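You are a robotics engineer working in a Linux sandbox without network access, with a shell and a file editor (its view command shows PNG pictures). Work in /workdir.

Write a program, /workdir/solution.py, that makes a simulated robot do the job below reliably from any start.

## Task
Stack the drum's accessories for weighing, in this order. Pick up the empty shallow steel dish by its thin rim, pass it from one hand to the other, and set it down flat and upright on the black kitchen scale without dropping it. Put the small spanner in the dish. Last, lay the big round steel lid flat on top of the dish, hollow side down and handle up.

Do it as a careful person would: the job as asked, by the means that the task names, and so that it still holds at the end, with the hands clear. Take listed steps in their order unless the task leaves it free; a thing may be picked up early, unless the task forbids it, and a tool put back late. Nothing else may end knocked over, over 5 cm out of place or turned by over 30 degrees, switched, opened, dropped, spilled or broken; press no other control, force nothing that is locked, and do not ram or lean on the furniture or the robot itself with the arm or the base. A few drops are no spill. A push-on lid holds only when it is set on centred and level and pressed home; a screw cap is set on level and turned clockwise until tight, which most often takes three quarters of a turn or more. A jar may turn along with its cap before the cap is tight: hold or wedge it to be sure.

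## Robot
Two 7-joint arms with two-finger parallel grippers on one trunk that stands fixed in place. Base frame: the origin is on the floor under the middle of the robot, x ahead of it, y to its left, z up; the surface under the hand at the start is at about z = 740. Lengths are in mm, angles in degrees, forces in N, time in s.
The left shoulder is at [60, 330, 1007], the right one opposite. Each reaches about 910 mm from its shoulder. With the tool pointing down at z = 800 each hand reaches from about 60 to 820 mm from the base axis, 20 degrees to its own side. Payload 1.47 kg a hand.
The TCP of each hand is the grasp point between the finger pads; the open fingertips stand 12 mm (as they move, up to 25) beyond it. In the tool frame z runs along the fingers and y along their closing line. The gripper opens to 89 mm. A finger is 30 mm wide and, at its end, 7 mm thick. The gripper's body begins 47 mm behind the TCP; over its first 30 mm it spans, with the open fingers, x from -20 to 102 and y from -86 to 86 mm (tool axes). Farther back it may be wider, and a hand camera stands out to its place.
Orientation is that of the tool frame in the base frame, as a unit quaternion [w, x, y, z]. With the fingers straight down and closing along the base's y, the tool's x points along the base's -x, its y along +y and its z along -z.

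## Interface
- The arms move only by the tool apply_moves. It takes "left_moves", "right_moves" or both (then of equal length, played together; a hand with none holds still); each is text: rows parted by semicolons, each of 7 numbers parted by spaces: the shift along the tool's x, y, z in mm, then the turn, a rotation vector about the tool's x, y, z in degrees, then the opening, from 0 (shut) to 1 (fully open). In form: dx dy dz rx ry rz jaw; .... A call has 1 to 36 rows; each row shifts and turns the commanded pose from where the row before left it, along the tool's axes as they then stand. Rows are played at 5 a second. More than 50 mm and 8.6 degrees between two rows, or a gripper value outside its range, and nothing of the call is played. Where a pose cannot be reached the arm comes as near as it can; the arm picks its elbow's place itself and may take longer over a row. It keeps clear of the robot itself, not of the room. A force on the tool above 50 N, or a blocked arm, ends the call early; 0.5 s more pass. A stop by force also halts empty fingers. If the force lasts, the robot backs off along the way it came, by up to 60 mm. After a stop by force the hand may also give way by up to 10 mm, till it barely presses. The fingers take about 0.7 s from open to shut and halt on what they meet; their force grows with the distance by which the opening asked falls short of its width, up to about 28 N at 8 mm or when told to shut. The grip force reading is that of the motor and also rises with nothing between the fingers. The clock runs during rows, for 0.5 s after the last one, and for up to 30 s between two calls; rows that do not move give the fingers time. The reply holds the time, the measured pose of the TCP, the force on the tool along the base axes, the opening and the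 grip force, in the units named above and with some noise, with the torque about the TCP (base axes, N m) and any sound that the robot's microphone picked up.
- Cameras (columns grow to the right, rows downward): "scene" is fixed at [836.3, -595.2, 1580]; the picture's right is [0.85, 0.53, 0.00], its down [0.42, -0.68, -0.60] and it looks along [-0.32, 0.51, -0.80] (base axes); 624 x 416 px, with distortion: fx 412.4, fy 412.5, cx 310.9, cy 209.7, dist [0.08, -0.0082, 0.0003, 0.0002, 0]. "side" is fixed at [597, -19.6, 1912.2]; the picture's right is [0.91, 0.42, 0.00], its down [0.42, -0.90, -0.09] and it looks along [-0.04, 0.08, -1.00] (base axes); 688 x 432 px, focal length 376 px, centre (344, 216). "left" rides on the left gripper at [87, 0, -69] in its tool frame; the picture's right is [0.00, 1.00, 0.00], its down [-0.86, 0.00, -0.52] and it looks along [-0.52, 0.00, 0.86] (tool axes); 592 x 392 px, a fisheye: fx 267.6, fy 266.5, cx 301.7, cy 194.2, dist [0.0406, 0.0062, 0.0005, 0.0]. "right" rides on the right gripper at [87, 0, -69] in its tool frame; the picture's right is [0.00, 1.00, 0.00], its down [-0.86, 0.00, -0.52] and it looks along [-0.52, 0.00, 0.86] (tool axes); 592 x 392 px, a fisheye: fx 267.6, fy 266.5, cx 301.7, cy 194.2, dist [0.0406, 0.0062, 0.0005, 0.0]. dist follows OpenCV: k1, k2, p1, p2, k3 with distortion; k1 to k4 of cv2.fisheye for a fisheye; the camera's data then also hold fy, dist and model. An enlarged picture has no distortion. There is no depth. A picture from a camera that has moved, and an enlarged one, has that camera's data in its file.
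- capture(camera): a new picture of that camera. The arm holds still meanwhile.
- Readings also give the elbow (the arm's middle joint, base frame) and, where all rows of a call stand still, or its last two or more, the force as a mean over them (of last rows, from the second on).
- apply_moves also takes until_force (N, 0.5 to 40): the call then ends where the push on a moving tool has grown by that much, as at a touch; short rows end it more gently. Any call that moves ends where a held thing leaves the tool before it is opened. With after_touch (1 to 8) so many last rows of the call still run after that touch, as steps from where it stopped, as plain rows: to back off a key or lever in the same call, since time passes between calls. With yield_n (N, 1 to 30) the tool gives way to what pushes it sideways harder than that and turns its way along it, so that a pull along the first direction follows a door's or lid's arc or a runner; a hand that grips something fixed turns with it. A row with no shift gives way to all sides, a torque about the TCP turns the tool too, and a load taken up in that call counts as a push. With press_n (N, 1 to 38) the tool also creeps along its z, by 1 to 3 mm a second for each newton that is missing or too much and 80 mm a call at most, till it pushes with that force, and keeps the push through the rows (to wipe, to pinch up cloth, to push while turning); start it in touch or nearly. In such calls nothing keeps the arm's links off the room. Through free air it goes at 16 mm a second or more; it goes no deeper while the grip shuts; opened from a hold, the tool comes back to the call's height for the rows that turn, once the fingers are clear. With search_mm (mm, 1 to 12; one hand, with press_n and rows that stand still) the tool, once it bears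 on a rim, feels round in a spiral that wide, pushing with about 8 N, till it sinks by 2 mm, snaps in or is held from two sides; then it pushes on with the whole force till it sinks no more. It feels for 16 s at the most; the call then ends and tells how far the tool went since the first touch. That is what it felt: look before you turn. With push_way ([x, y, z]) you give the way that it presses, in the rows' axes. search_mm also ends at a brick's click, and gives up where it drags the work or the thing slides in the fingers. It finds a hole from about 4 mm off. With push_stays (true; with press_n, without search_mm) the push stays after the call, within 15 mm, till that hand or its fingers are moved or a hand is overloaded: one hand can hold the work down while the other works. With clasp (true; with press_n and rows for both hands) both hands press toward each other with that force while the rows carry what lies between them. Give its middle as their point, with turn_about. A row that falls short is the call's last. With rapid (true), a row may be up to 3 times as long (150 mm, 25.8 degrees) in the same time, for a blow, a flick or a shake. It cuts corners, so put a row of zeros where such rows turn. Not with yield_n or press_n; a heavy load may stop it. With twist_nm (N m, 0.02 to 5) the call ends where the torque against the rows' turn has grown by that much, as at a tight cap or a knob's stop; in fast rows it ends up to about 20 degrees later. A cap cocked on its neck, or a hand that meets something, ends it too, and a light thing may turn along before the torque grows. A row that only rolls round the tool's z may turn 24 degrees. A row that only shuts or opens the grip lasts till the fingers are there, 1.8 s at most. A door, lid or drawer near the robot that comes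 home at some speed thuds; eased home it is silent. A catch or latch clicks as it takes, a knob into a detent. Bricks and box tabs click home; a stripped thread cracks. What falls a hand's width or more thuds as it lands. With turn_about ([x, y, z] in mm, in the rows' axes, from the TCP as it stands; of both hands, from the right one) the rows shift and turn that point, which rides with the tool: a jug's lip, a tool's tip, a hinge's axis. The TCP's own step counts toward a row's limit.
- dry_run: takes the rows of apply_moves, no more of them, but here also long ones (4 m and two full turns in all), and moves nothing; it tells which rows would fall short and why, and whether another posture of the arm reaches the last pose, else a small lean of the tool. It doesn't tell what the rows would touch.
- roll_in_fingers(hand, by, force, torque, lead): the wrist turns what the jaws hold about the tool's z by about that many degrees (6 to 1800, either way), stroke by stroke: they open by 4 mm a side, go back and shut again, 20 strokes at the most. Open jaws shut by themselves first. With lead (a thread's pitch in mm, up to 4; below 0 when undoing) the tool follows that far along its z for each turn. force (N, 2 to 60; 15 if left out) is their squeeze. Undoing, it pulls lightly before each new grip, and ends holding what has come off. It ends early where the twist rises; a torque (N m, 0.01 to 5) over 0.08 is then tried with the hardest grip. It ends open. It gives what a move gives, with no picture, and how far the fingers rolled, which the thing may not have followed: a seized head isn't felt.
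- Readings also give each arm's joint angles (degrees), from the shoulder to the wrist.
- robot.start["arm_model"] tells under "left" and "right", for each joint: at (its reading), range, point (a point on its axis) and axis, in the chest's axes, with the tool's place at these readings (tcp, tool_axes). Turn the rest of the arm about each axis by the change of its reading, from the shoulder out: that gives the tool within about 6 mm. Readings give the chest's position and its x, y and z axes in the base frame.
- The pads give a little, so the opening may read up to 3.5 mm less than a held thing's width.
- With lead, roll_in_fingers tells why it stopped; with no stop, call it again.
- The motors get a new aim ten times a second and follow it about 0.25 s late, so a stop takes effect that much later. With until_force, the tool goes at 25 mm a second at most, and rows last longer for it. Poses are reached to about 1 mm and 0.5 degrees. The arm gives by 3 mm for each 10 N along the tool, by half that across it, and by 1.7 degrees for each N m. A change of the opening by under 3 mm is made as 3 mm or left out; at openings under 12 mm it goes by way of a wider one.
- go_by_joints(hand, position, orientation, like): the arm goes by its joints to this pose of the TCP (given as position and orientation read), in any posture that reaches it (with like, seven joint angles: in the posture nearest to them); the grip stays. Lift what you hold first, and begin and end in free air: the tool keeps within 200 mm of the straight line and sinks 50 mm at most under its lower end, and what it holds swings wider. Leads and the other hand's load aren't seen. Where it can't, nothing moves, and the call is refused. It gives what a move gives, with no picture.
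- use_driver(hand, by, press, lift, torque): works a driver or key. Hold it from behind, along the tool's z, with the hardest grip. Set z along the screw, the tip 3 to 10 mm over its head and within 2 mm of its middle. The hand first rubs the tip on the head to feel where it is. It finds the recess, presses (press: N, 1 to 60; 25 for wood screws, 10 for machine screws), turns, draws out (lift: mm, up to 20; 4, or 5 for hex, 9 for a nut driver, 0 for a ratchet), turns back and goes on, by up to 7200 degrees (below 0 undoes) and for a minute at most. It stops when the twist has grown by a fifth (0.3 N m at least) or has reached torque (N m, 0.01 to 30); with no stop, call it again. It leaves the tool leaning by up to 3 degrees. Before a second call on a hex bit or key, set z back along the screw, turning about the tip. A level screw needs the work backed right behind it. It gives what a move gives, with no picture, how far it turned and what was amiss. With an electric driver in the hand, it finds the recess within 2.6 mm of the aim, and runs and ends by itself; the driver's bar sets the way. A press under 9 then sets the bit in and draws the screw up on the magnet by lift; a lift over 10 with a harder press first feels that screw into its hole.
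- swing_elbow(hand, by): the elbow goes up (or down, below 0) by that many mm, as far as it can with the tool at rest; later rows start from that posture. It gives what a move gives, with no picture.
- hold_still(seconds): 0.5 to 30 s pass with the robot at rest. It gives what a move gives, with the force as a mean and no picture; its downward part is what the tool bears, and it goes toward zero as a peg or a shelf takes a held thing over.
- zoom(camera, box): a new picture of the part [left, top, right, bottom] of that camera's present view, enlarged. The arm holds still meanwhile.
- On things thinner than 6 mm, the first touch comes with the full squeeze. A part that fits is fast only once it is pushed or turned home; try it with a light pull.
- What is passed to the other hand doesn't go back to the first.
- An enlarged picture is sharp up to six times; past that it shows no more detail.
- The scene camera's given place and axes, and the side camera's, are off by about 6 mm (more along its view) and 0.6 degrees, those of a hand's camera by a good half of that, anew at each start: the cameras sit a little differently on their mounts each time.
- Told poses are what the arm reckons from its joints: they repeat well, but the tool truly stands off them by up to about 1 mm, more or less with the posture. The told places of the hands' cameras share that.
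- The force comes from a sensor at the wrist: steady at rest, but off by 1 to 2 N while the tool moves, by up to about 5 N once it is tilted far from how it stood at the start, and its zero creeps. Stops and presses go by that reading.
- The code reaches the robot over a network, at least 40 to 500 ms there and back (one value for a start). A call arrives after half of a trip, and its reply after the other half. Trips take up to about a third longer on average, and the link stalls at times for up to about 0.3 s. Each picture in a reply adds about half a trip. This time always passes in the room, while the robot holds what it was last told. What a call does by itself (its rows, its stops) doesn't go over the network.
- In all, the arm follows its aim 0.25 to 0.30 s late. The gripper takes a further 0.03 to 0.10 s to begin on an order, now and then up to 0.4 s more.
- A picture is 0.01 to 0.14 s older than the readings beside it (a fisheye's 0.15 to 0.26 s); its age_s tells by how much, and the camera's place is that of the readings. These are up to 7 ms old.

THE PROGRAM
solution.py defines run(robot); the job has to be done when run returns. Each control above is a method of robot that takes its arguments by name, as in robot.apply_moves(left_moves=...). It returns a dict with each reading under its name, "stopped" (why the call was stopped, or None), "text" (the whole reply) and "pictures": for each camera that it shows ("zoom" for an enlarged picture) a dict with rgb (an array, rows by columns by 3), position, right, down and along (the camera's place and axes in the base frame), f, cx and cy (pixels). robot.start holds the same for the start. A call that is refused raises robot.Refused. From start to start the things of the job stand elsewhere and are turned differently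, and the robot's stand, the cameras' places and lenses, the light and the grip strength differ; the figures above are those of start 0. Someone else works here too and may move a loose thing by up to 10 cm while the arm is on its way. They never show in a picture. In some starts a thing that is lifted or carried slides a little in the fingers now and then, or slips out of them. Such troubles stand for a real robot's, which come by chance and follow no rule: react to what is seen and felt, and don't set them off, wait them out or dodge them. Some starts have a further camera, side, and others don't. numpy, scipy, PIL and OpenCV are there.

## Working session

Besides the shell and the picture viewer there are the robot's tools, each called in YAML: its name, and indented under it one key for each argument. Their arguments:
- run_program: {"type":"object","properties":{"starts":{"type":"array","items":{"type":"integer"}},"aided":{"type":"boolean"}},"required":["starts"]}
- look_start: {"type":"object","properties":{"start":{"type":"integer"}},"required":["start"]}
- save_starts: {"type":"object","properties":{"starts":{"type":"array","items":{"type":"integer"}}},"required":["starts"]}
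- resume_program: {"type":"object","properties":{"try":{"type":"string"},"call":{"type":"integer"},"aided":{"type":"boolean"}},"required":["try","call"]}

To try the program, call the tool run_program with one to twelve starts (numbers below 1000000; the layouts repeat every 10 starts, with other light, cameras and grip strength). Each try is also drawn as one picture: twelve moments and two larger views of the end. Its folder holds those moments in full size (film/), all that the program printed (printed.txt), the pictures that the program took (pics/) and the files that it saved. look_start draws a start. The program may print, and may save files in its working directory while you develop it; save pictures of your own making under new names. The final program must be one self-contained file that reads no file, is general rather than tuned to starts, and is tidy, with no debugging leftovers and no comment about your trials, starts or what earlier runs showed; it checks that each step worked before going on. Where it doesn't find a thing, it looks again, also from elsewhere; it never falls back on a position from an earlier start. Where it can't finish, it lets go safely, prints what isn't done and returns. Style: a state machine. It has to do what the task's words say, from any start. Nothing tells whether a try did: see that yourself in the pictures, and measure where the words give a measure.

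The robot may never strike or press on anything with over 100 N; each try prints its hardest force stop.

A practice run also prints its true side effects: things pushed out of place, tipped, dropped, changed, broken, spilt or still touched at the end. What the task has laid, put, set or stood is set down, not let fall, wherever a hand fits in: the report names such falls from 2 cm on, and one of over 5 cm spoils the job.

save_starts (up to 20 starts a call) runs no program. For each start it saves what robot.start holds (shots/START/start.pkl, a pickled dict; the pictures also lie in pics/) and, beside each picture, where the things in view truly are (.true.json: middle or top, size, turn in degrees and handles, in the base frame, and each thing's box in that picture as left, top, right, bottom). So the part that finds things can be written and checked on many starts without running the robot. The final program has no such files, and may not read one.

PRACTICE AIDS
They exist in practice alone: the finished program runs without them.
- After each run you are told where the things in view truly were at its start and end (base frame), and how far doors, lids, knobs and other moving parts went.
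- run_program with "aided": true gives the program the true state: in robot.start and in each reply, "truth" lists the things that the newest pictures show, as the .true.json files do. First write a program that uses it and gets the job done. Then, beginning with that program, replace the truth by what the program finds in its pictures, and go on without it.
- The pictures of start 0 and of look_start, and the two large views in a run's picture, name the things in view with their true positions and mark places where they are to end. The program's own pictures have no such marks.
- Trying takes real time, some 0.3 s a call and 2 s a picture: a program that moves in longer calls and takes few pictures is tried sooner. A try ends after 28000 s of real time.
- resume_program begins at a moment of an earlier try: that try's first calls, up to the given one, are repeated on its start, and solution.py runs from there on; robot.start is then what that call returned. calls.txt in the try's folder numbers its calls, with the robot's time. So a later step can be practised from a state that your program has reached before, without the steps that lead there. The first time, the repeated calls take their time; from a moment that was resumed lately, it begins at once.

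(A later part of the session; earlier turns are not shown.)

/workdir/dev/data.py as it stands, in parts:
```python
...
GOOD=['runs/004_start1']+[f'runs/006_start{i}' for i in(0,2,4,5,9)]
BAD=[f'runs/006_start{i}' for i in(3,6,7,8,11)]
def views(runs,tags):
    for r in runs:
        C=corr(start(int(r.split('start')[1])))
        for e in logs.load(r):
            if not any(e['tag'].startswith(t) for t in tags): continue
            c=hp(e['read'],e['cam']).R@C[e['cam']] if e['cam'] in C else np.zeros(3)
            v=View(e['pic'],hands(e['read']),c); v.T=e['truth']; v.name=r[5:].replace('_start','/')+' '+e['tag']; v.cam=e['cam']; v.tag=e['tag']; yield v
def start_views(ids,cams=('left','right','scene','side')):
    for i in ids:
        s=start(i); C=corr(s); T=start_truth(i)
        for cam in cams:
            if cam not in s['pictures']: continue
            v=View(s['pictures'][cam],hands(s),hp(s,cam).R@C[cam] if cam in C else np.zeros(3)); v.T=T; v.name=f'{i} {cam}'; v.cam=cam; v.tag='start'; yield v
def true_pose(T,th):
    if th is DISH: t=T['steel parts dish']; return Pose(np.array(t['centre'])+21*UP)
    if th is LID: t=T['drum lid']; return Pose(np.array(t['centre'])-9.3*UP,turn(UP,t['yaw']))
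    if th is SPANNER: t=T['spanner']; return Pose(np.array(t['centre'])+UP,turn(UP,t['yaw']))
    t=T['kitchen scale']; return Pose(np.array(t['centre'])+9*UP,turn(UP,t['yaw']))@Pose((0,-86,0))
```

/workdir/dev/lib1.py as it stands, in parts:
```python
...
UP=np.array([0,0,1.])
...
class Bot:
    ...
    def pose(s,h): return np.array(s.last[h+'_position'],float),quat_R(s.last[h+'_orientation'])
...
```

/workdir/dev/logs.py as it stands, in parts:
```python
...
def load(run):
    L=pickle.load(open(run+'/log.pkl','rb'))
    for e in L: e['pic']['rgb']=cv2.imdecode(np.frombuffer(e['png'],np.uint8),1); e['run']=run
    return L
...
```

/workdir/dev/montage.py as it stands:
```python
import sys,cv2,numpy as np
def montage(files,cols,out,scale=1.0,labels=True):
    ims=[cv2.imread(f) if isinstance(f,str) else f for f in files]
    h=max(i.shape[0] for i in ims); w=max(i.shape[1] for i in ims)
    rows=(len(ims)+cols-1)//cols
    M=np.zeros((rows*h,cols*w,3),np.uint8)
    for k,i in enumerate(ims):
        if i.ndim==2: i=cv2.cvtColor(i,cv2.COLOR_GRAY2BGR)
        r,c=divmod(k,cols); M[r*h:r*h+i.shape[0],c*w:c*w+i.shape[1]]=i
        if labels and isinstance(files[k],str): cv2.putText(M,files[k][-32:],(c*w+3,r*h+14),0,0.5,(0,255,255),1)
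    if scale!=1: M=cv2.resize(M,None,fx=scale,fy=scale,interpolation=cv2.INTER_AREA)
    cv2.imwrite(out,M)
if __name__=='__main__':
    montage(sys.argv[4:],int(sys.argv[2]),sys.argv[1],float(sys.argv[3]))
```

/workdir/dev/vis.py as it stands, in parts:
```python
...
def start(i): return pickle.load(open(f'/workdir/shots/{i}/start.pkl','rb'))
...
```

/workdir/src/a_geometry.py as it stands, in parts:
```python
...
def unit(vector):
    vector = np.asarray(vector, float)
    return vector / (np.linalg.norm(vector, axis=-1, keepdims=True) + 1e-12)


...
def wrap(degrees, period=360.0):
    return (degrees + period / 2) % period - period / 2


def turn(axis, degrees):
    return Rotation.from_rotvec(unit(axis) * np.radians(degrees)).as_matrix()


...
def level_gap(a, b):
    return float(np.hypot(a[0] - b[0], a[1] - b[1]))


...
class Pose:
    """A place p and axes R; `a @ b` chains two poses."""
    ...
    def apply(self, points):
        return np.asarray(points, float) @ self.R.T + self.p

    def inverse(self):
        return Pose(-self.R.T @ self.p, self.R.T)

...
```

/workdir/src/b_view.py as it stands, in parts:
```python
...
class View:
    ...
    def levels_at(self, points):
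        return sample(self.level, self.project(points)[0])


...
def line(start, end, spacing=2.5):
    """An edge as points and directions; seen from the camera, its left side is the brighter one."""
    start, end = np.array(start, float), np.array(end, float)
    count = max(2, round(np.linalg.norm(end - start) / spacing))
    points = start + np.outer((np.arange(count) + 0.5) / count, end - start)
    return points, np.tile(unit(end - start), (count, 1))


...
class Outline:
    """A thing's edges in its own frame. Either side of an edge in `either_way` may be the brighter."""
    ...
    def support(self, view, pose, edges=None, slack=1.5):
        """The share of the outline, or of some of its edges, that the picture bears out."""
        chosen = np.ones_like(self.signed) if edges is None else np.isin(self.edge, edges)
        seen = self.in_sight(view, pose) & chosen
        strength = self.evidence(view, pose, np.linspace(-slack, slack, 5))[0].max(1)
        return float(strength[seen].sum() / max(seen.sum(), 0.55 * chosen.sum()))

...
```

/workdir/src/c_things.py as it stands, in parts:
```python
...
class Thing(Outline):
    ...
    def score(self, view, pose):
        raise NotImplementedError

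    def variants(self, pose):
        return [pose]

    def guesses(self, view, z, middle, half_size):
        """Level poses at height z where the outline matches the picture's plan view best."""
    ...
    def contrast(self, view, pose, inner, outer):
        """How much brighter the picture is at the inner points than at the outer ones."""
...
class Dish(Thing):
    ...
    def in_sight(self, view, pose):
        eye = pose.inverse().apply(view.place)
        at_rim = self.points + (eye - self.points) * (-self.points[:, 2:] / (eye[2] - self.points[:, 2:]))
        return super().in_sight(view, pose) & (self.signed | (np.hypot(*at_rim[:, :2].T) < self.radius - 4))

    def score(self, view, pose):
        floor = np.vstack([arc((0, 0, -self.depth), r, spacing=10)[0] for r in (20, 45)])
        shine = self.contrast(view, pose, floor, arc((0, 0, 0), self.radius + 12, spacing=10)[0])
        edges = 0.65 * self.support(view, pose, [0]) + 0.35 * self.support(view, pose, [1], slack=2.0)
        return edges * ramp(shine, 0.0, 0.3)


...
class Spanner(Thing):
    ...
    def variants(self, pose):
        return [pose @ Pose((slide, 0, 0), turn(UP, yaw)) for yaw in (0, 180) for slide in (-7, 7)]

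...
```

```bash
cd /workdir && cat dev/aided2.py; cat dev/vis.py dev/data.py dev/t4.py dev/logs.py
```

```text
import numpy as np, cv2, pickle, time, json
from scipy.spatial.transform import Rotation as Rot
UP=np.array([0,0,1.])
def unit(v): v=np.asarray(v,float); return v/np.linalg.norm(v)
def quat_R(q): return Rot.from_quat([q[1],q[2],q[3],q[0]]).as_matrix()
def turn(axis,deg): return Rot.from_rotvec(unit(axis)*np.radians(deg)).as_matrix()
def heading(a): return np.array([np.cos(np.radians(a)),np.sin(np.radians(a)),0])
def frame(x,z):
    z=unit(z); y=unit(np.cross(z,x)); return np.stack([np.cross(y,z),y,z],1)
def down(cam): return frame(heading(cam),-UP)
class Lost(Exception): pass
class Bot:
    def __init__(s,robot):
        s.r=robot; s.last=robot.start; s.jaw={h:1. for h in('left','right')}; s.cmd={h:s.pose(h) for h in s.jaw}; s.log=[]; s.stale=set(); s.things={}
        s.note(robot.start)
    def note(s,r):
        for t in r.get('truth',[]): s.things[t['name']]=t
    def pose(s,h): return np.array(s.last[h+'_position'],float),quat_R(s.last[h+'_orientation'])
    def path(s,h,p1,R1,step,pivot,turnstep):
        p,R=s.cmd[h]; p1=np.array(p1,float); pivot=np.array(pivot,float)
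        az=lambda R:np.degrees(np.arctan2(R[1,0],R[0,0]))
        wrap=(lambda a:(a+195)%360-195) if h=='left' else (lambda a:(a+165)%360-165)
        a0,a1=wrap(az(R)),wrap(az(R1))
        L0=turn(UP,-a0)@R; L1=turn(UP,-a1)@R1; rv=Rot.from_matrix(L0.T@L1).as_rotvec()
        c0,c1=p+R@pivot,p1+R1@pivot
        ang=np.hypot(a1-a0,np.degrees(np.linalg.norm(rv)))
        n=int(max(1,np.ceil(max(np.linalg.norm(c1-c0),np.linalg.norm(p1-p))/step),np.ceil(ang/turnstep)))
        w=np.ones(n) if step<5 else np.convolve(np.ones(n),[1,1,1]); ts=np.cumsum(w)/w.sum()
        out=[]
        for t in ts:
            Rt=turn(UP,a0+(a1-a0)*t)@L0@Rot.from_rotvec(rv*t).as_matrix(); out.append((c0+(c1-c0)*t-Rt@pivot,Rt))
        return out
    def rows(s,h,path,jaw):
        p,R=s.cmd[h]; out=[]
        for q,Q in path:
            out.append(' '.join('%.3f'%v for v in [*(R.T@(q-p)),*np.degrees(Rot.from_matrix(R.T@Q).as_rotvec()),jaw])); p,R=q,Q
        return '; '.join(out)
    def move(s,h,p,R=None,jaw=None,step=35,hold=1,pivot=(0,0,0),dry=False,turnstep=8,**kw):
        R=s.cmd[h][1] if R is None else R
        path=s.path(h,p,R,step,pivot,turnstep); path+=[path[-1]]*hold
        j=s.jaw[h] if jaw is None else jaw/89
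        if dry: return s.r.dry_run(**{h+'_moves':s.rows(h,path[:36],j)})['text']
        s.jaw[h]=j
        while path:
            part,path=path[:36],path[36:]
            s.last=s.r.apply_moves(**{h+'_moves':s.rows(h,part,j)},**kw); s.cmd[h]=part[-1]
            extra=[l for l in s.last['text'].split('\n') if not l.startswith(('left_','right_','chest','clock','left joints allow','right joints allow'))]
            if extra: print('   !',s.last['clock'],str(extra)[:130])
            if s.last['stopped'] or 'out of reach' in s.last['text']:
                s.cmd[h]=s.pose(h); s.stale.add(h)
                if 'left the tool' in s.last['text']: s.show('LOST',h); raise Lost(h)
                return False
        if h in s.stale and step>=5: s.cmd[h]=s.pose(h); s.stale.discard(h)
        return True
    def shift(s,h,d,**kw): return s.move(h,s.cmd[h][0]+d,**kw)
    def grip(s,h,j): return s.move(h,s.cmd[h][0],jaw=j,step=1,hold=1)
    def show(s,tag,h):
        L=s.last; print(tag,h,'t',L['clock'],L[h+'_position'],'F',L.get(h+'_mean force',L[h+'_force']),'T',L[h+'_wrist_torque'],'w',L[h+'_gripper_width'],'gf',L[h+'_gripper_force'],'q',np.round(L[h+'_joint angles']))
    def look(s,cam,tag,name=None,box=None):
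        r=s.r.capture(camera=cam) if box is None else s.r.zoom(camera=cam,box=box); s.note(r); pic=list(r['pictures'].values())[0]
        s.log.append(dict(tag=tag,cam=cam,pic={k:v for k,v in pic.items() if k!='rgb'},png=cv2.imencode('.png',pic['rgb'])[1].tobytes(),truth=dict(s.things),read={k:v for k,v in s.last.items() if k not in('pictures','truth','text')}))
        if name:
            t=s.things[name]; print('    see',tag,t['centre'],t['yaw'],t['tilt']); return np.array(t['centre'])
D='steel parts dish'; SP='spanner'; LID='drum lid'
SH={'left':np.array([60,330,1007.]),'right':np.array([60,-330,1007.])}
def rim(top,az,h,slope=20):
    u=heading(az); z=-np.cos(np.radians(slope))*UP-np.sin(np.radians(slope))*u
    R=frame(heading(az+(90 if h=='right' else -90)),z)
    return top+71.5*u+4*z,R
def run(robot):
    b=Bot(robot)
    try:
        for f,n in((dish,D),(spanner,SP),(lid,LID)):
            for k in range(3):
                try: f(b); break
                except Lost as e:
                    h=e.args[0]; b.look(h,'lost',n); b.shift(h,80*UP,step=15); b.grip(h,89); b.look(h,'lost',n); b.look('scene','lost',n)
        b.move('left',[450,330,960],down(0)); b.look('scene','end',LID)
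    finally: pickle.dump(b.log,open('log.pkl','wb'))
    print(' '*3000)
def dish(b):
    c=np.array(b.things[D]['centre']); pan=np.array(b.things['kitchen scale pan']['top'])
    b.move('right',[450,-330,1000],down(170))
    b.move('left',pan+[-100,40,170],down(-170),jaw=89); b.look('left','scale')
    b.move('left',[470,260,960],down(-30),jaw=89); b.look('left','survey'); b.grip('left',36)
    b.move('right',c+[-20,0,190],down(170)); c=b.look('right','dish_far',D)
    p,R=rim(c+21*UP,225,'right')
    b.move('right',p-110*R[:,2],R,jaw=40)
    c=b.look('right','dish_far',D)
    for k in range(4):
        p,R=rim(c+21*UP,225,'right'); b.move('right',p-55*R[:,2],R)
        c2=b.look('right','dish_near',D)
        if np.linalg.norm(c2-c)>3: c=c2; continue
        b.move('right',p,R,step=6,until_force=5); c2=b.look('right','dish_at',D)
        if np.linalg.norm(c2-c)>3: c=c2; b.move('right',p-55*R[:,2],R); continue
        break
    b.grip('right',0); b.show('grip','right')
    b.shift('right',40*UP,step=8,hold=3); b.show('lift','right'); c=b.look('right','dish_held',D)
    H=pan+(42+35)*UP; p,R=rim(H,270,'right'); b.move('right',p,R,step=20,pivot=R.T@(H-p),hold=3,turnstep=5); b.show('carry','right'); c=b.look('right','dish_held',D)
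    p,R=rim(c+21*UP,90,'left'); b.move('left',p-60*R[:,2],R); c=b.look('left','dish_offer',D)
    p,R=rim(c+21*UP,90,'left'); b.move('left',p,R,step=6,until_force=4); b.show('at','left'); b.look('left','dish_offer_at',D)
    b.grip('left',0); b.show('grip','left'); b.show('grip','right')
    b.grip('right',32); b.show('rel','left'); b.show('rel','right')
    b.shift('right',-60*b.cmd['right'][1][:,2],step=15); c=b.look('left','dish_held',D); pan=np.array(b.things['kitchen scale pan']['top'])
    b.shift('left',np.r_[(pan-c)[:2],pan[2]+21+8-c[2]],step=6)
    b.shift('left',-20*UP,step=1.5,until_force=2.5); b.show('set','left'); b.look('left','dish_set',D)
    b.grip('left',28); b.shift('left',-70*b.cmd['left'][1][:,2],step=15); b.shift('left',60*UP,jaw=89); c=b.look('left','dish_on',D)
def spanner(b):
    c=np.array(b.things[D]['centre'])
    s=np.array(b.things[SP]['centre']); h='left' if s[1]>0 else 'right'; o='right' if h=='left' else 'left'
    b.move(o,[450,330 if o=='left' else -330,960],down(0))
    def sp_pose():
        t=b.things[SP]; s=np.array(t['centre']); ref=np.degrees(np.arctan2(*(s-SH[h])[1::-1])); a=(t['yaw']-ref+90)%180-90+ref
        return np.r_[s[:2],s[2]+22],down(a)
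    b.shift(h,50*UP)
    p,R=sp_pose(); b.move(h,p+130*UP,R,jaw=89); s=b.look(h,'sp_far',SP); b.look('scene','mid')
    for k in range(4):
        p,R=sp_pose(); b.move(h,p+40*UP,R,jaw=24); s2=b.look(h,'sp_near',SP)
        if np.linalg.norm(s2-s)>3: s=s2; continue
        b.move(h,p+5*UP,R,step=6,until_force=4); b.shift(h,-12*UP,step=0.8,until_force=2); b.show('touch',h); s2=b.look(h,'sp_at',SP)
        if np.linalg.norm(s2-s)>3: s=s2; b.move(h,p+40*UP,R); continue
        break
    b.grip(h,13); b.grip(h,0); b.show('grip',h); b.shift(h,30*UP,step=8,hold=3); b.show('lift',h); b.look(h,'sp_held',SP)
    b.shift(h,45*UP,step=15)
    ref=np.degrees(np.arctan2(*(c-SH[h])[1::-1])); R=frame(heading(ref+(-90 if h=='left' else 90)),-UP+np.tan(np.radians(12))*heading(ref))
    tip=np.r_[c[:2],815]; b.move(h,tip-22*R[:,2],R,step=25,pivot=(0,0,22)); b.show('over',h); s=b.look(h,'sp_over',SP); c=np.array(b.things[D]['centre'])
    b.shift(h,np.r_[(c-s)[:2],-35],step=8); b.shift(h,-25*UP,step=1.5,until_force=2.5); b.show('down',h); b.look(h,'sp_set',SP)
    b.grip(h,22); b.shift(h,60*UP,step=15); b.shift(h,-60*R[:,2],jaw=89); b.look(h,'sp_in',SP); c=np.array(b.things[D]['centre'])
    if h=='right': b.move(h,[450,-330,960],down(0))
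def lid(b):
    c=np.array(b.things[D]['centre']); h='left'
    def lid_pose():
        t=b.things[LID]; s=np.array(t['centre']); a=(t['yaw']+15+90)%180-90-15
        R=frame(heading(a),-UP+np.tan(np.radians(18))*heading(a))
        return np.array(t['handles'][0])+UP-8*R[:,2],R
    p,R=lid_pose(); b.move(h,p+140*UP,down(0),jaw=89); s=b.look(h,'lid_far',LID)
    for k in range(4):
        p,R=lid_pose(); b.move(h,p+50*UP,R,jaw=45); s2=b.look(h,'lid_near',LID)
        if np.linalg.norm(s2-s)>3: s=s2; continue
        b.move(h,p,R,step=5,until_force=4); b.show('at',h); s2=b.look(h,'lid_at',LID)
        if np.linalg.norm(s2-s)>3: s=s2; b.move(h,p+50*UP,R); continue
        break
    b.grip(h,0); b.show('grip',h); b.shift(h,30*UP,step=8,hold=3); b.show('lift',h); b.look(h,'lid_held',LID)
    b.shift(h,50*UP,step=12)
    ref=np.degrees(np.arctan2(*(c-SH[h])[1::-1])); R=frame(heading(ref),-UP+np.tan(np.radians(18))*heading(ref))
    b.move(h,np.r_[c[:2],879]-8*R[:,2],R,step=20,hold=3,turnstep=5); b.show('over',h); s=b.look(h,'lid_over',LID)
    b.shift(h,np.r_[(c-s)[:2],-15],step=8); b.shift(h,-45*UP,step=2,until_force=4); b.show('down',h); b.look(h,'lid_set',LID)
    b.grip(h,45); b.shift(h,60*UP,step=15); b.shift(h,-70*R[:,2],jaw=89); b.look(h,'lid_on',LID)
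import sys,glob,pickle,json,os,time
import numpy as np, cv2
from scipy.spatial.transform import Rotation
from enum import Enum, auto
sys.path.insert(0,'/workdir/dev')
from montage import montage
import logs
for f in sorted(glob.glob('/workdir/src/[0a-c]*.py')): exec(compile(open(f).read(),f,'exec'))
np.set_printoptions(precision=1,suppress=True,linewidth=200)
def hp(read,h):
    q=read[h+'_orientation']; return Pose(read[h+'_position'],Rotation.from_quat([*q[1:],q[0]]).as_matrix())
def hands(read): return [(hp(read,h),read[h+'_gripper_width']) for h in('left','right')]
def start(i): return pickle.load(open(f'/workdir/shots/{i}/start.pkl','rb'))
def start_truth(i):
    T={}
    for f in glob.glob(f'/workdir/shots/{i}/pics/*.true.json'):
        for t in json.load(open(f))['things']: T[t['name']]=t
    return T
def draw(view,items,K=1,text='',crop=False):
    im=np.ascontiguousarray(view.picture['rgb'][...,::-1]); im=cv2.resize(im,None,fx=K,fy=K,interpolation=cv2.INTER_CUBIC); allp=[]
    for o,pose,col in items:
        uv=view.project(pose.apply(o.points))[0]; s=o.in_sight(view,pose)
        for u,k in zip(uv,s):
            if abs(u).max()<5000: cv2.circle(im,tuple(int(v) for v in (u+0.5)*K),1,col if k else (255,0,255),-1)
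        allp.append(uv)
    if crop and allp:
        a=np.vstack(allp); c=(a.min(0)+a.max(0))/2*K; w=int(max(np.ptp(a,axis=0))*K*1.25+20); w=min(w,900*K)
        im=cv2.resize(cv2.getRectSubPix(im,(w,w),tuple(float(v) for v in c)),(crop,crop),interpolation=cv2.INTER_AREA)
    cv2.putText(im,text,(3,14),0,0.45,(0,255,255),1); return im
from vis import *
os.chdir('/workdir')
def corr(s):
    C={h:mount_error(s['pictures'][h],hp(s,h),s[h+'_gripper_width']) for h in('left','right')}
    for h in C:
        if C[h] is None: print('no calibration',h); C[h]=np.zeros(3)
    return C
GOOD=['runs/004_start1']+[f'runs/006_start{i}' for i in(0,2,4,5,9)]
BAD=[f'runs/006_start{i}' for i in(3,6,7,8,11)]
def views(runs,tags):
    for r in runs:
        C=corr(start(int(r.split('start')[1])))
        for e in logs.load(r):
            if not any(e['tag'].startswith(t) for t in tags): continue
            c=hp(e['read'],e['cam']).R@C[e['cam']] if e['cam'] in C else np.zeros(3)
            v=View(e['pic'],hands(e['read']),c); v.T=e['truth']; v.name=r[5:].replace('_start','/')+' '+e['tag']; v.cam=e['cam']; v.tag=e['tag']; yield v
def start_views(ids,cams=('left','right','scene','side')):
    for i in ids:
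        s=start(i); C=corr(s); T=start_truth(i)
        for cam in cams:
            if cam not in s['pictures']: continue
            v=View(s['pictures'][cam],hands(s),hp(s,cam).R@C[cam] if cam in C else np.zeros(3)); v.T=T; v.name=f'{i} {cam}'; v.cam=cam; v.tag='start'; yield v
def true_pose(T,th):
    if th is DISH: t=T['steel parts dish']; return Pose(np.array(t['centre'])+21*UP)
    if th is LID: t=T['drum lid']; return Pose(np.array(t['centre'])-9.3*UP,turn(UP,t['yaw']))
    if th is SPANNER: t=T['spanner']; return Pose(np.array(t['centre'])+UP,turn(UP,t['yaw']))
    t=T['kitchen scale']; return Pose(np.array(t['centre'])+9*UP,turn(UP,t['yaw']))@Pose((0,-86,0))
from data import *
import collections
R=collections.defaultdict(list); t0=time.time()
for v in start_views(range(int(sys.argv[1]),int(sys.argv[2]))):
    for th in [eval(n) for n in sys.argv[3].split(',')]:
        P=true_pose(v.T,th)
        fits=[th.fit(v,g,[15,15,2 if v.cam in('left','right') else 10,.3,.3,8],4) for G in th.guesses(v,740+th.height,(580,20),(280,620)) for g in th.variants(G)]
        sc=[th.score(v,f) for f in fits]
        ok=[level_gap(f.p,P.p)<45 and (th is not SCALE or abs(wrap(f.yaw-P.yaw))<20) for f in fits]
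        tp=max([(s,level_gap(f.p,P.p)) for s,f,k in zip(sc,fits,ok) if k],default=(0,0)); fp=max([(s,tuple(f.p.round())) for s,f,k in zip(sc,fits,ok) if not k],default=(0,0))
        R[th.name,v.cam].append((tp,fp,v.name))
print(time.time()-t0)
for k,L in sorted(R.items()):
    print(k,'TP',' '.join('%d'%(100*a[0][0]) for a in L),'| err',np.percentile([a[0][1] for a in L if a[0][0]>.6] or [0],[50,100]),'| FP',[(round(a[1][0],2),np.array(a[1][1])[:2].tolist(),a[2].split()[0]) for a in sorted(L,key=lambda a:-a[1][0])[:3] if a[1][0]>0])
import pickle,cv2,numpy as np,sys,glob
sys.path.insert(0,'/workdir/dev')
from montage import montage
def load(run):
    L=pickle.load(open(run+'/log.pkl','rb'))
    for e in L: e['pic']['rgb']=cv2.imdecode(np.frombuffer(e['png'],np.uint8),1); e['run']=run
    return L
def bgr(e,extra=''):
    im=e['pic']['rgb'][...,::-1].copy(); cv2.putText(im,e['run'][5:]+' '+e['tag']+' '+e['cam']+extra,(3,14),0,0.5,(0,255,255),1); return im
if __name__=='__main__':
    L=sum([load(r) for p in sys.argv[1].split(',') for r in sorted(glob.glob('runs/'+p+'_*'))],[])
    if len(sys.argv)>4: L=[e for e in L if any(e['tag'].startswith(t) for t in sys.argv[4].split(','))]
    montage([bgr(e) for e in L],int(sys.argv[2]),'dev/m.png',float(sys.argv[3]))
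```

```bash
cd /workdir && python3 dev/logs.py 004 5 0.62
```

```text
(no output)
```

View /workdir/dev/m.png

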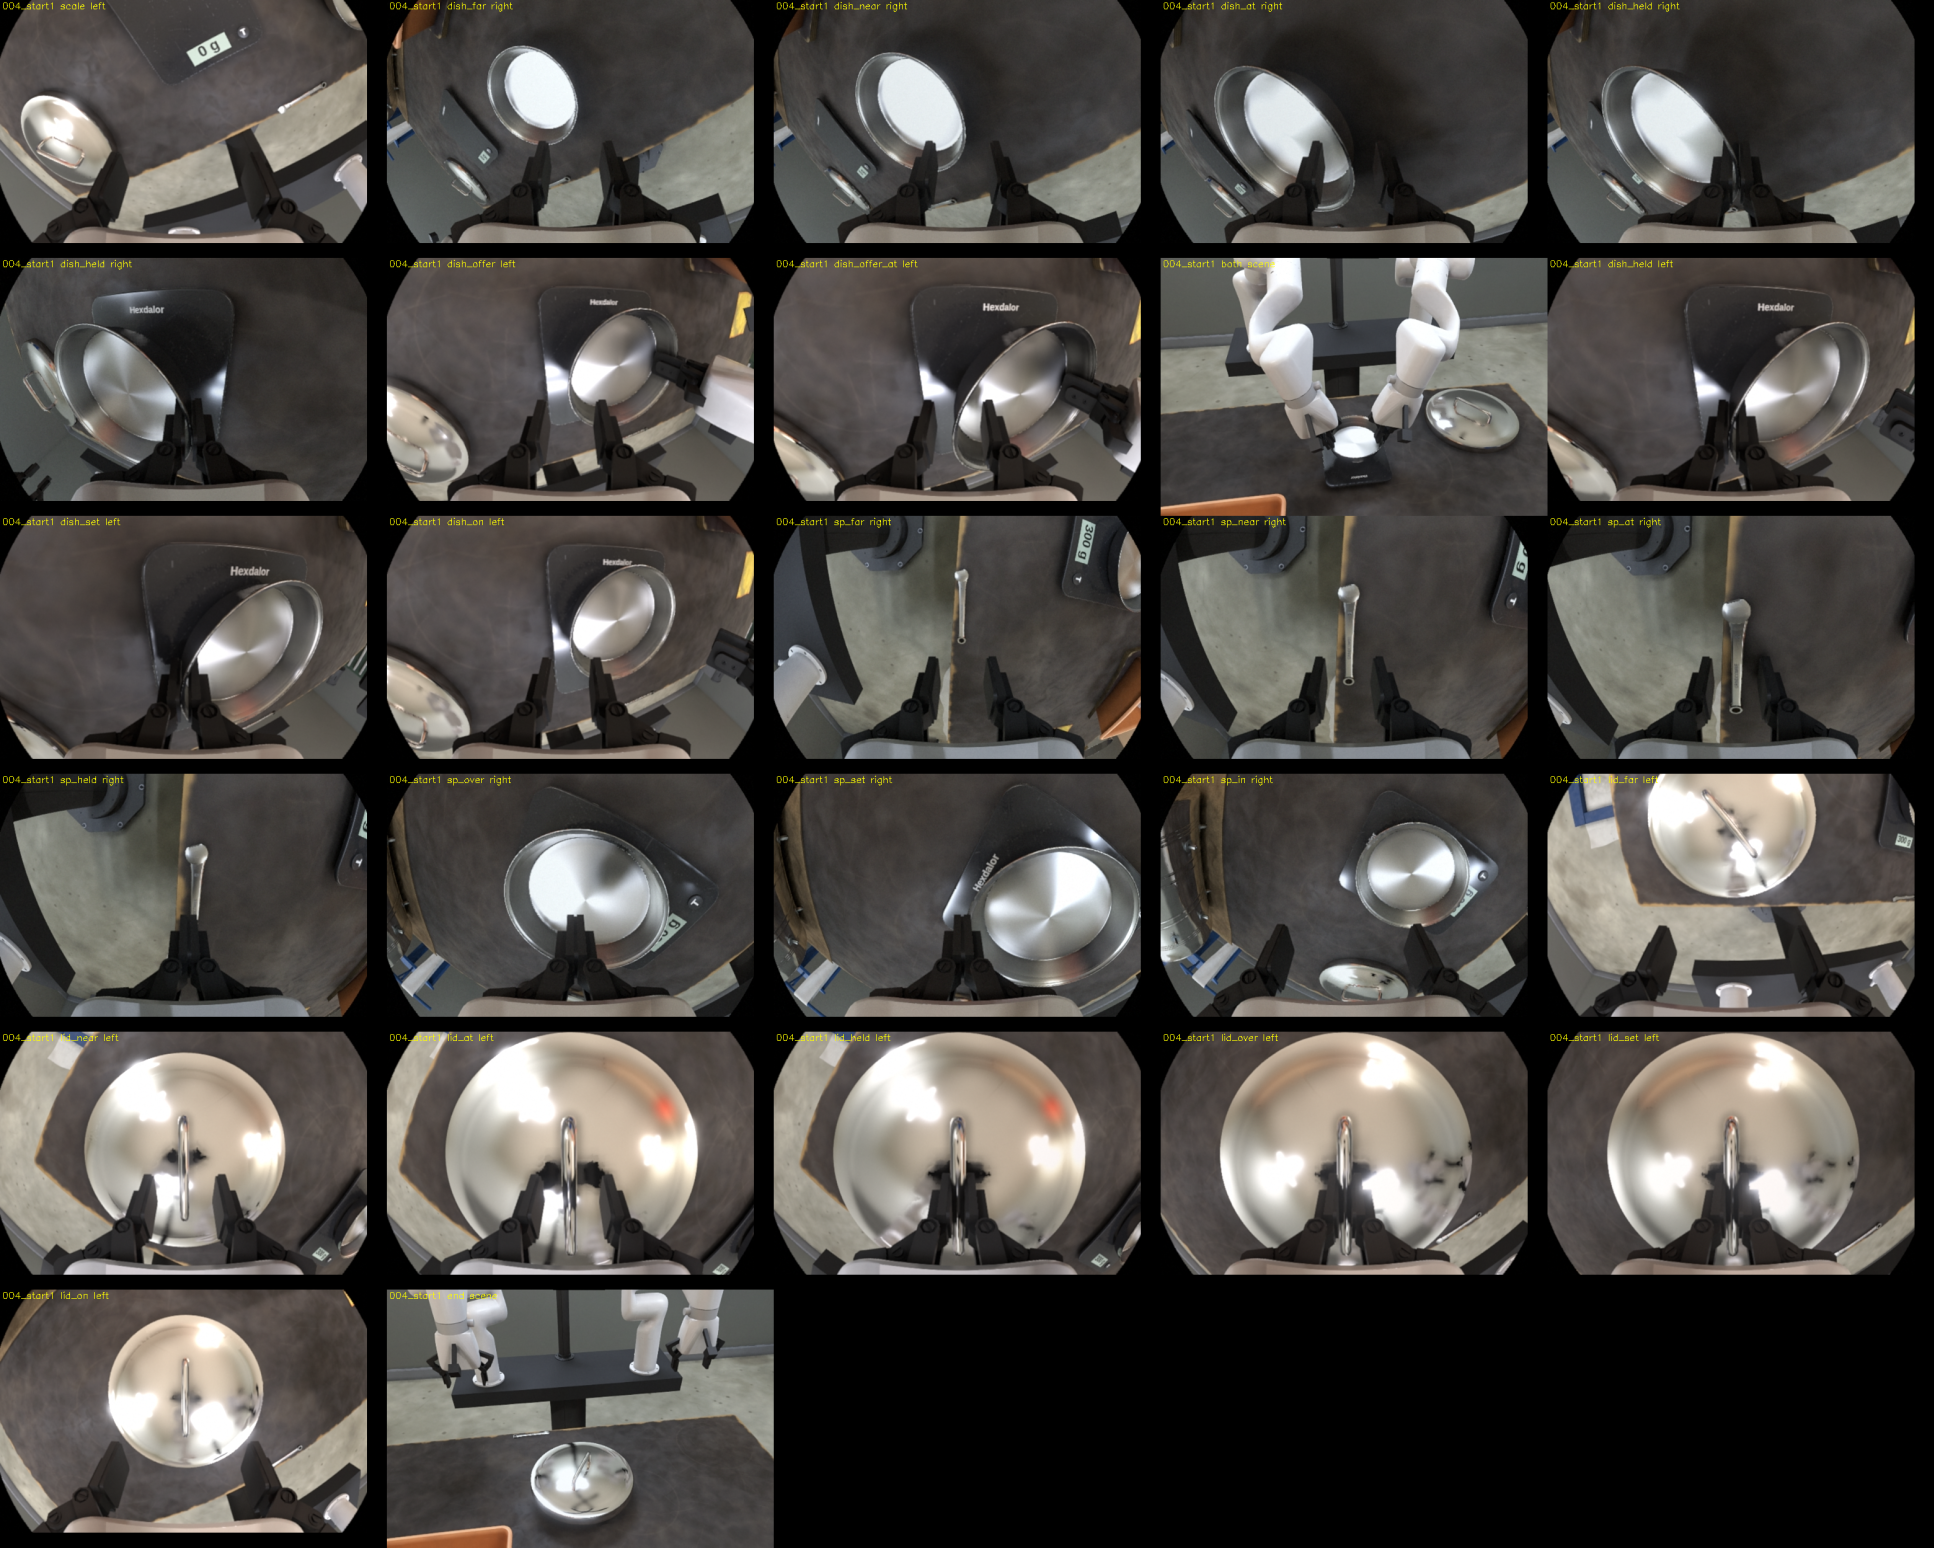

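View /workdir/start0/pics/000_scene.png

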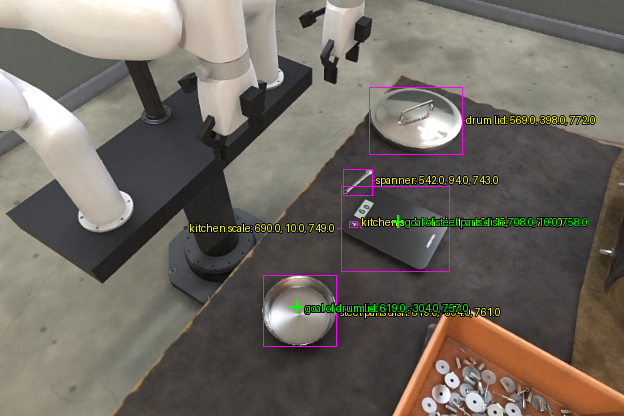

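```bash
cd /workdir && cat > dev/t5.py <<'EOF'
from data import *
def handle_profile(view,pose,yaws):
    out=[]
    for yaw in yaws:
        P=pose@Pose((0,0,LID.handle_height),turn(UP,yaw))
        side=unit(np.cross(P.inverse().apply(view.place),(1,0,0)))*4.75
        o=Outline([],[line((-42,0,0)+s*side,(42,0,0)+s*side) for s in(-1,1)])
        out.append(o.support(view,P,slack=float(sys.argv[1])))
    return np.array(out)
ims=[]
V=list(views(GOOD,['lid_','survey']))+list(start_views(range(10),('left',)))
for v in V:
    if 'drum lid' not in v.T: continue
    P=true_pose(v.T,LID)
    F=LID.fit(v,Pose(P.p+[4,-4,0]),[15,15,3,1,1,.01],6)
    yaws=np.arange(0,180,1.5); pr=handle_profile(v,F,yaws); b=yaws[pr.argmax()]
    far=np.abs(wrap(yaws-b,180))>20
    w=np.maximum(pr-0.7*pr.max(),0)*~far; b2=b+(wrap(yaws-b,180)*w).sum()/w.sum()
    print('%-22s'%v.name,'score %.2f'%LID.score(v,F),F.p-P.p,'tilt %.1f/%.1f'%(F.tilt,v.T['drum lid']['tilt']),'yawerr %.1f %.1f'%(wrap(b-P.yaw,180),wrap(b2-P.yaw,180)),'peak %.2f next %.2f'%(pr.max(),pr[far].max()))
EOF
python3 dev/t5.py 2
```

```text
004/1 lid_far          score 0.97 [-1.1  0.6  1.2] tilt 0.4/0.0 yawerr 0.5 0.6 peak 0.75 next 0.31
004/1 lid_near         score 0.97 [-0.  -0.3 -0.3] tilt 0.2/0.0 yawerr 0.5 -0.5 peak 0.83 next 0.37
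004/1 lid_at           score 0.98 [-0.1 -0.1 -0.5] tilt 0.1/0.0 yawerr 0.5 -0.1 peak 0.94 next 0.48
004/1 lid_held         score 0.89 [-0.3 -0.7 -1.4] tilt 0.2/0.0 yawerr 6.5 1.2 peak 0.60 next 0.52
004/1 lid_over         score 0.88 [-0.2  0.3 -1. ] tilt 0.2/0.0 yawerr -9.0 -3.1 peak 0.61 next 0.55
004/1 lid_set          score 0.90 [ 0.1  0.1 -0.4] tilt 0.2/0.0 yawerr -9.0 -2.7 peak 0.60 next 0.56
004/1 lid_on           score 0.97 [-0.3  0.5  1.3] tilt 0.4/0.0 yawerr 0.0 0.5 peak 0.86 next 0.36
006/0 survey           score 0.89 [-2.2 -0.5  1.6] tilt 0.6/0.0 yawerr -3.0 -1.5 peak 0.87 next 0.49
006/0 lid_far          score 0.94 [-1.2  0.9  1.6] tilt 0.1/0.0 yawerr -0.0 0.1 peak 0.77 next 0.42
006/0 lid_near         score 0.97 [ 0.  -0.3  0.7] tilt 0.2/0.0 yawerr -1.5 -1.0 peak 0.86 next 0.43
006/0 lid_at           score 0.95 [-0.6 -0.3 -0.1] tilt 0.3/0.0 yawerr -0.0 -0.1 peak 0.88 next 0.40
006/0 lid_held         score 0.89 [-1.  -0.2 -0.8] tilt 0.2/0.0 yawerr 6.0 3.3 peak 0.62 next 0.43
006/0 lid_over         score 0.93 [ 0.2  1.  -0.3] tilt 0.0/0.0 yawerr 5.0 2.8 peak 0.59 next 0.45
006/0 lid_set          score 0.91 [-0.4 -0.1  0. ] tilt 0.2/0.0 yawerr 6.5 2.7 peak 0.60 next 0.48
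006/0 lid_on           score 0.98 [-0.9  0.9  1.9] tilt 0.1/0.0 yawerr -1.0 -0.1 peak 0.92 next 0.40
006/2 survey           score 0.97 [-1.2 -1.1  1.7] tilt 0.5/0.0 yawerr 0.5 -0.4 peak 0.87 next 0.48
006/2 lid_far          score 0.90 [-0.6  0.4  0.9] tilt 0.1/0.0 yawerr 0.5 -1.0 peak 0.78 next 0.43
006/2 lid_near         score 0.96 [ 0.  -0.5 -0.2] tilt 0.3/0.0 yawerr 2.0 -0.2 peak 0.87 next 0.40
006/2 lid_at           score 0.89 [-0.1 -0.5 -0.5] tilt 0.1/0.0 yawerr 0.5 -0.5 peak 0.93 next 0.47
006/2 lid_held         score 0.75 [-0.4 -0.3 -0.7] tilt 0.1/0.0 yawerr 8.0 1.9 peak 0.62 next 0.57
006/2 lid_over         score 0.91 [-0.4  0.6 -0.6] tilt 0.3/0.0 yawerr -7.5 -1.6 peak 0.60 next 0.52
006/2 lid_set          score 0.93 [-0.4 -0.  -0.8] tilt 0.3/0.0 yawerr 7.5 2.5 peak 0.60 next 0.53
006/2 lid_on           score 0.98 [-0.1  0.7  1.3] tilt 0.3/0.0 yawerr -1.5 -0.5 peak 0.87 next 0.45
006/4 survey           score 0.98 [-2.9 -2.4  0.2] tilt 0.7/0.0 yawerr -2.0 -0.8 peak 0.80 next 0.46
006/4 lid_far          score 0.97 [-2.  -1.5  1.6] tilt 0.6/0.0 yawerr -0.5 0.2 peak 0.89 next 0.49
006/4 lid_near         score 0.98 [-1.9 -0.4  0.4] tilt 0.4/0.0 yawerr 1.0 -0.5 peak 0.88 next 0.39
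006/4 lid_at           score 0.98 [-1.4 -0.8 -0.4] tilt 0.4/0.0 yawerr -2.0 -0.5 peak 0.88 next 0.41
006/4 lid_held         score 0.86 [-1.2 -0.1 -0.3] tilt 0.5/0.0 yawerr -5.0 -7.9 peak 0.61 next 0.45
006/4 lid_over         score 0.93 [-1.7 -0.2 -1.1] tilt 0.7/0.0 yawerr -6.5 -7.1 peak 0.65 next 0.47
006/4 lid_set          score 0.92 [-1.1 -0.  -0.7] tilt 0.6/0.0 yawerr -6.5 -8.6 peak 0.67 next 0.48
006/4 lid_on           score 0.97 [-2.2  0.3  1. ] tilt 0.5/0.0 yawerr -0.5 1.4 peak 0.86 next 0.40
006/5 survey           score 0.96 [-2.4 -0.9  0.1] tilt 0.6/0.0 yawerr 0.5 -1.4 peak 0.80 next 0.47
006/5 lid_far          score 0.97 [-0.9 -0.1  1.1] tilt 0.6/0.0 yawerr -1.0 0.4 peak 0.85 next 0.47
006/5 lid_near         score 0.98 [-0.9  0.6 -0.1] tilt 0.3/0.0 yawerr 2.0 0.4 peak 0.86 next 0.39
006/5 lid_at           score 0.98 [-0.6  0.7 -0.6] tilt 0.2/0.0 yawerr -1.0 -0.5 peak 0.93 next 0.32
006/5 lid_held         score 0.94 [-0.3  1.  -1.1] tilt 0.2/0.0 yawerr 6.5 2.4 peak 0.56 next 0.46
006/5 lid_over         score 0.92 [-0.9  0.2 -1.5] tilt 0.2/0.0 yawerr 7.0 2.6 peak 0.59 next 0.51
006/5 lid_set          score 0.92 [-0.3  0.2 -0.8] tilt 0.2/0.0 yawerr 5.5 2.6 peak 0.59 next 0.45
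006/5 lid_on           score 0.97 [-0.3  0.7  1.3] tilt 0.4/0.0 yawerr -0.5 0.6 peak 0.86 next 0.39
006/9 survey           score 0.97 [-2.6 -2.9 -0.2] tilt 0.4/0.0 yawerr 4.0 1.2 peak 0.77 next 0.65
006/9 lid_far          score 0.88 [-1.2 -1.9  1.1] tilt 0.6/0.0 yawerr -0.5 0.3 peak 0.90 next 0.48
006/9 lid_near         score 0.92 [-0.  -1.1  0.1] tilt 0.7/0.0 yawerr -0.5 -0.2 peak 0.86 next 0.37
006/9 lid_at           score 0.88 [-0.3 -0.7 -0.3] tilt 0.6/0.0 yawerr -0.5 -0.4 peak 0.96 next 0.39
006/9 lid_held         score 0.79 [-0.8 -0.4 -1.1] tilt 0.8/0.0 yawerr -5.0 -5.9 peak 0.67 next 0.47
006/9 lid_over         score 0.95 [-1.1 -0.6 -0.4] tilt 0.5/0.0 yawerr -7.5 -6.0 peak 0.67 next 0.51
006/9 lid_set          score 0.93 [-0.6 -0.4 -0.2] tilt 0.6/0.0 yawerr -7.5 -5.9 peak 0.67 next 0.49
006/9 lid_on           score 0.98 [-1.8 -0.9  1.4] tilt 0.4/0.0 yawerr 0.0 0.6 peak 0.89 next 0.40
0 left                 score 0.97 [-1.8 -4.4  3. ] tilt 0.1/0.0 yawerr -0.0 -0.2 peak 0.96 next 0.40
1 left                 score 0.98 [-1.6 -3.7  3.1] tilt 0.4/0.0 yawerr 0.5 -0.5 peak 0.78 next 0.42
2 left                 score 0.95 [-0.7 -4.6  3. ] tilt 0.5/0.0 yawerr 0.5 -1.5 peak 0.93 next 0.47
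3 left                 score 0.97 [-0.8 -2.   3.4] tilt 0.7/0.0 yawerr -5.5 -0.1 peak 0.88 next 0.63
4 left                 score 0.98 [-1.8 -2.   3.8] tilt 0.5/0.0 yawerr -0.5 2.9 peak 0.72 next 0.47
5 left                 score 0.98 [-2.5 -4.4  4.1] tilt 0.5/0.0 yawerr -4.0 -3.4 peak 0.82 next 0.65
6 left                 score 0.96 [-3.8 -1.4  4.2] tilt 0.7/0.0 yawerr 0.5 0.9 peak 0.91 next 0.61
7 left                 score 0.97 [ 1.1 -5.7  3. ] tilt 0.2/0.0 yawerr -2.5 -0.2 peak 0.91 next 0.46
8 left                 score 0.97 [-2.7 -4.2  2.9] tilt 0.7/0.0 yawerr -1.0 0.7 peak 0.84 next 0.51
9 left                 score 0.96 [ 0.7 -1.9  5.6] tilt 1.0/0.0 yawerr 5.5 1.6 peak 0.78 next 0.64
```

```bash
cd /workdir && python3 -c "
import pickle,numpy as np
np.set_printoptions(precision=1,suppress=True,linewidth=200)
s=pickle.load(open('shots/0/start.pkl','rb'))
print(s.keys()); print(s['text'])
for h in('left','right'):
    m=s['arm_model'][h]; print(h,m.keys())
    for k,v in m.items(): print(k,v)
for i in range(10):
    s=pickle.load(open(f'shots/{i}/start.pkl','rb'))
    print(i,s['left_position'],np.array(s['left_joint angles']),s['right_position'],np.array(s['right_joint angles']))
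"
```

```text
dict_keys(['stopped', 'text', 'clock', 'left_position', 'left_orientation', 'left_force', 'left_wrist_torque', 'left_gripper_width', 'left_gripper_force', 'left_joint angles', 'left_elbow', 'right_position', 'right_orientation', 'right_force', 'right_wrist_torque', 'right_gripper_width', 'right_gripper_force', 'right_joint angles', 'right_elbow', 'chest position', 'chest axes', 'pictures', 'arm_model'])
clock: 0.0
left_position: [435.2, 157.7, 1017.6]
left_orientation: [0.0, 0.0, 1.0, 0.0]
left_force: [0.0, 0.0, 0.0]
left_wrist_torque: [0.0, 0.0, 0.0]
left_gripper_width: 88.8
left_gripper_force: 0.1
left_joint angles: [39.6, -12.9, -13.7, 121.8, -3.2, 70.8, -152.6]
left_elbow: [56.0, 349.8, 1303.9]
right_position: [422.0, -191.5, 1059.4]
right_orientation: [0.001, 0.001, 1.0, 0.0]
right_force: [0.0, 0.0, 0.0]
right_wrist_torque: [0.0, 0.0, 0.0]
right_gripper_width: 88.8
right_gripper_force: 0.1
right_joint angles: [81.8, -29.6, -47.8, 118.9, -21.7, 82.5, -138.9]
right_elbow: [82.2, -448.1, 1279.0]
chest position: [0.0, 0.0, 1006.9]
chest axes: [[1.0, -0.0002, 0.0], [0.0002, 1.0, 0.0], [0.0, 0.0, 1.0]]
left dict_keys(['at', 'range', 'point', 'axis', 'slides', 'tcp', 'tool_axes'])
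at [39.64, -12.91, -13.65, 121.83, -3.2, 70.76, -152.62]
range [[-175.0, 175.0], [-116.0, 118.0], [-175.0, 175.0], [-3.0, 181.0], [-175.0, 175.0], [-95.0, 178.0], [-175.0, 175.0]]
point [[60.0, 330.0, 0.0], [60.0, 330.0, 0.0], [9.6, 371.8, 285.6], [55.8, 349.6, 297.0], [367.6, 193.0, 257.2], [367.6, 193.0, 257.2], [435.0, 158.1, 160.2]]
axis [[0.0, 0.0, -1.0], [0.6379, 0.7701, 0.0], [0.1721, -0.1426, -0.9747], [0.4428, 0.8951, -0.0527], [-0.8384, 0.4341, 0.3295], [0.4598, 0.888, 0.0], [0.0, 0.0, 1.0]]
slides [False, False, False, False, False, False, False]
tcp [435.1, 158.1, 10.4]
tool_axes [[-1.0, -0.0001, 0.0], [-0.0001, 1.0, 0.0], [0.0, 0.0, -1.0]]
right dict_keys(['at', 'range', 'point', 'axis', 'slides', 'tcp', 'tool_axes'])
at [81.83, -29.59, -47.79, 118.91, -21.71, 82.52, -138.88]
range [[-175.0, 175.0], [-116.0, 118.0], [-175.0, 175.0], [-3.0, 181.0], [-175.0, 175.0], [-95.0, 178.0], [-175.0, 175.0]]
point [[60.0, -330.0, 0.0], [60.0, -330.0, 0.0], [39.4, -473.2, 254.8], [82.3, -448.4, 272.2], [364.5, -241.1, 299.1], [364.5, -241.1, 299.1], [421.9, -191.3, 202.2]]
axis [[0.0, 0.0, 1.0], [-0.9899, 0.1421, 0.0], [-0.0702, -0.4888, 0.8696], [-0.5735, 0.733, 0.3658], [0.7485, 0.6503, -0.1299], [-0.656, 0.7548, -0.0011], [0.001, -0.0006, -1.0]]
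slides [False, False, False, False, False, False, False]
tcp [422.1, -191.4, 52.4]
tool_axes [[-1.0, 0.0022, -0.001], [0.0022, 1.0, -0.0006], [0.001, -0.0006, -1.0]]
0 [435.2, 157.7, 1017.6] [  39.6  -12.9  -13.7  121.8   -3.2   70.8 -152.6] [422.0, -191.5, 1059.4] [  81.8  -29.6  -47.8  118.9  -21.7   82.5 -138.9]
1 [516.3, 99.0, 1009.5] [   3.8    7.2   24.6  101.9   -3.2   71.5 -150.9] [433.6, -293.9, 1038.7] [  64.   -31.8  -46.2  124.2  -22.8   79.9 -153.3]
2 [443.7, 131.0, 1053.4] [  58.6  -10.6  -28.4  112.6   -5.1   76.8 -148.3] [381.5, -261.9, 1085.0] [  74.   -43.9  -40.6  123.   -26.9   92.7 -139.1]
3 [390.3, 33.9, 1053.7] [  32.7   -7.1    8.6  110.4    1.1   76.6 -139. ] [451.5, -422.9, 1091.6] [-66.9 -21.6  43.5 111.2  14.7  85.  153.2]
4 [467.9, 219.4, 1019.6] [  76.3  -19.3  -53.8  119.1  -16.3   73.4 -151.1] [427.4, -177.2, 1023.8] [  82.   -26.   -49.8  122.7  -20.3   75.7 -139.5]
5 [458.1, 66.1, 1016.1] [  29.     0.     4.5  108.8    0.    71.2 -146.5] [381.2, -261.8, 1078.3] [  73.7  -44.2  -40.8  124.2  -27.1   91.8 -139. ]
6 [390.1, 37.0, 1051.0] [  32.7   -7.5    8.3  111.3    1.1   76.1 -139.3] [427.8, -342.6, 1073.4] [-62.3 -34.   44.7 119.5  23.2  86.4 155.5]
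7 [388.1, 55.6, 1083.3] [  34.2  -10.     5.2  108.6    0.9   81.3 -140.8] [472.4, -380.9, 995.9] [-59.6 -17.5  47.5 123.9  13.7  68.7 161.4]
8 [387.4, 57.3, 1061.8] [  36.6  -10.5    2.9  112.6    0.6   77.8 -140.7] [428.0, -400.2, 1100.3] [-62.2 -27.3  39.  114.2  16.8  87.8 152.8]
9 [444.3, 129.7, 1034.4] [  53.1   -9.7  -23.7  115.4   -4.    73.6 -149.1] [429.4, -171.8, 1036.5] [  82.3  -24.9  -49.4  120.2  -19.1   77.3 -139.9]
```

```bash
cd /workdir && cat > dev/t6.py <<'EOF'
from data import *
th=SPANNER; out=[]
V=list(start_views(range(0,40),('left','right','scene')))+list(views(GOOD+BAD,['survey','dish_far','sp_far','sp_near','sp_at','lid_far','scale']))
for v in V:
    P=true_pose(v.T,th)
    if v.tag=='lid_far': P=Pose((0,0,0))
    fits=[th.fit(v,g,[15,15,2 if v.cam in('left','right') else 10,.3,.3,8],4) for G in th.guesses(v,740+th.height,(530,20),(230,480)) for g in th.variants(G)]
    for f in fits:
        parts=[th.support(v,f,[e]) for e in range(4)]
        shank=line((-40,0,0),(40,0,0))[0]
        sides=[th.contrast(v,f,shank,line((-40,y,0),(40,y,0),5)[0]) for y in(-9,9)]
        ends=[th.contrast(v,f,line((x,-4,0),(x,4,0))[0],line((x*1.27,0,0),(x*1.5,0,0))[0]) for x in(-51,51)]
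        around=np.vstack([line((-70,y,0),(70,y,0),6)[0] for y in(-14,14)]); lv=v.levels_at(f.apply(around))
        ok=level_gap(f.p,P.p)<(45 if v.cam=='scene' else 15) and abs(wrap(f.yaw-P.yaw,180))<10
        out.append((v.name,v.cam,v.tag,ok,parts,sides,ends,np.percentile(lv,[25,50,75]),f.p,f.yaw,P.p,P.yaw,th.in_sight(v,P).mean(),th.in_sight(v,f).mean()))
pickle.dump(out,open('dev/sp.pkl','wb'))
EOF
time python3 dev/t6.py
```

```text
real	7m43.408s
user	7m33.928s
sys	0m3.589s
```

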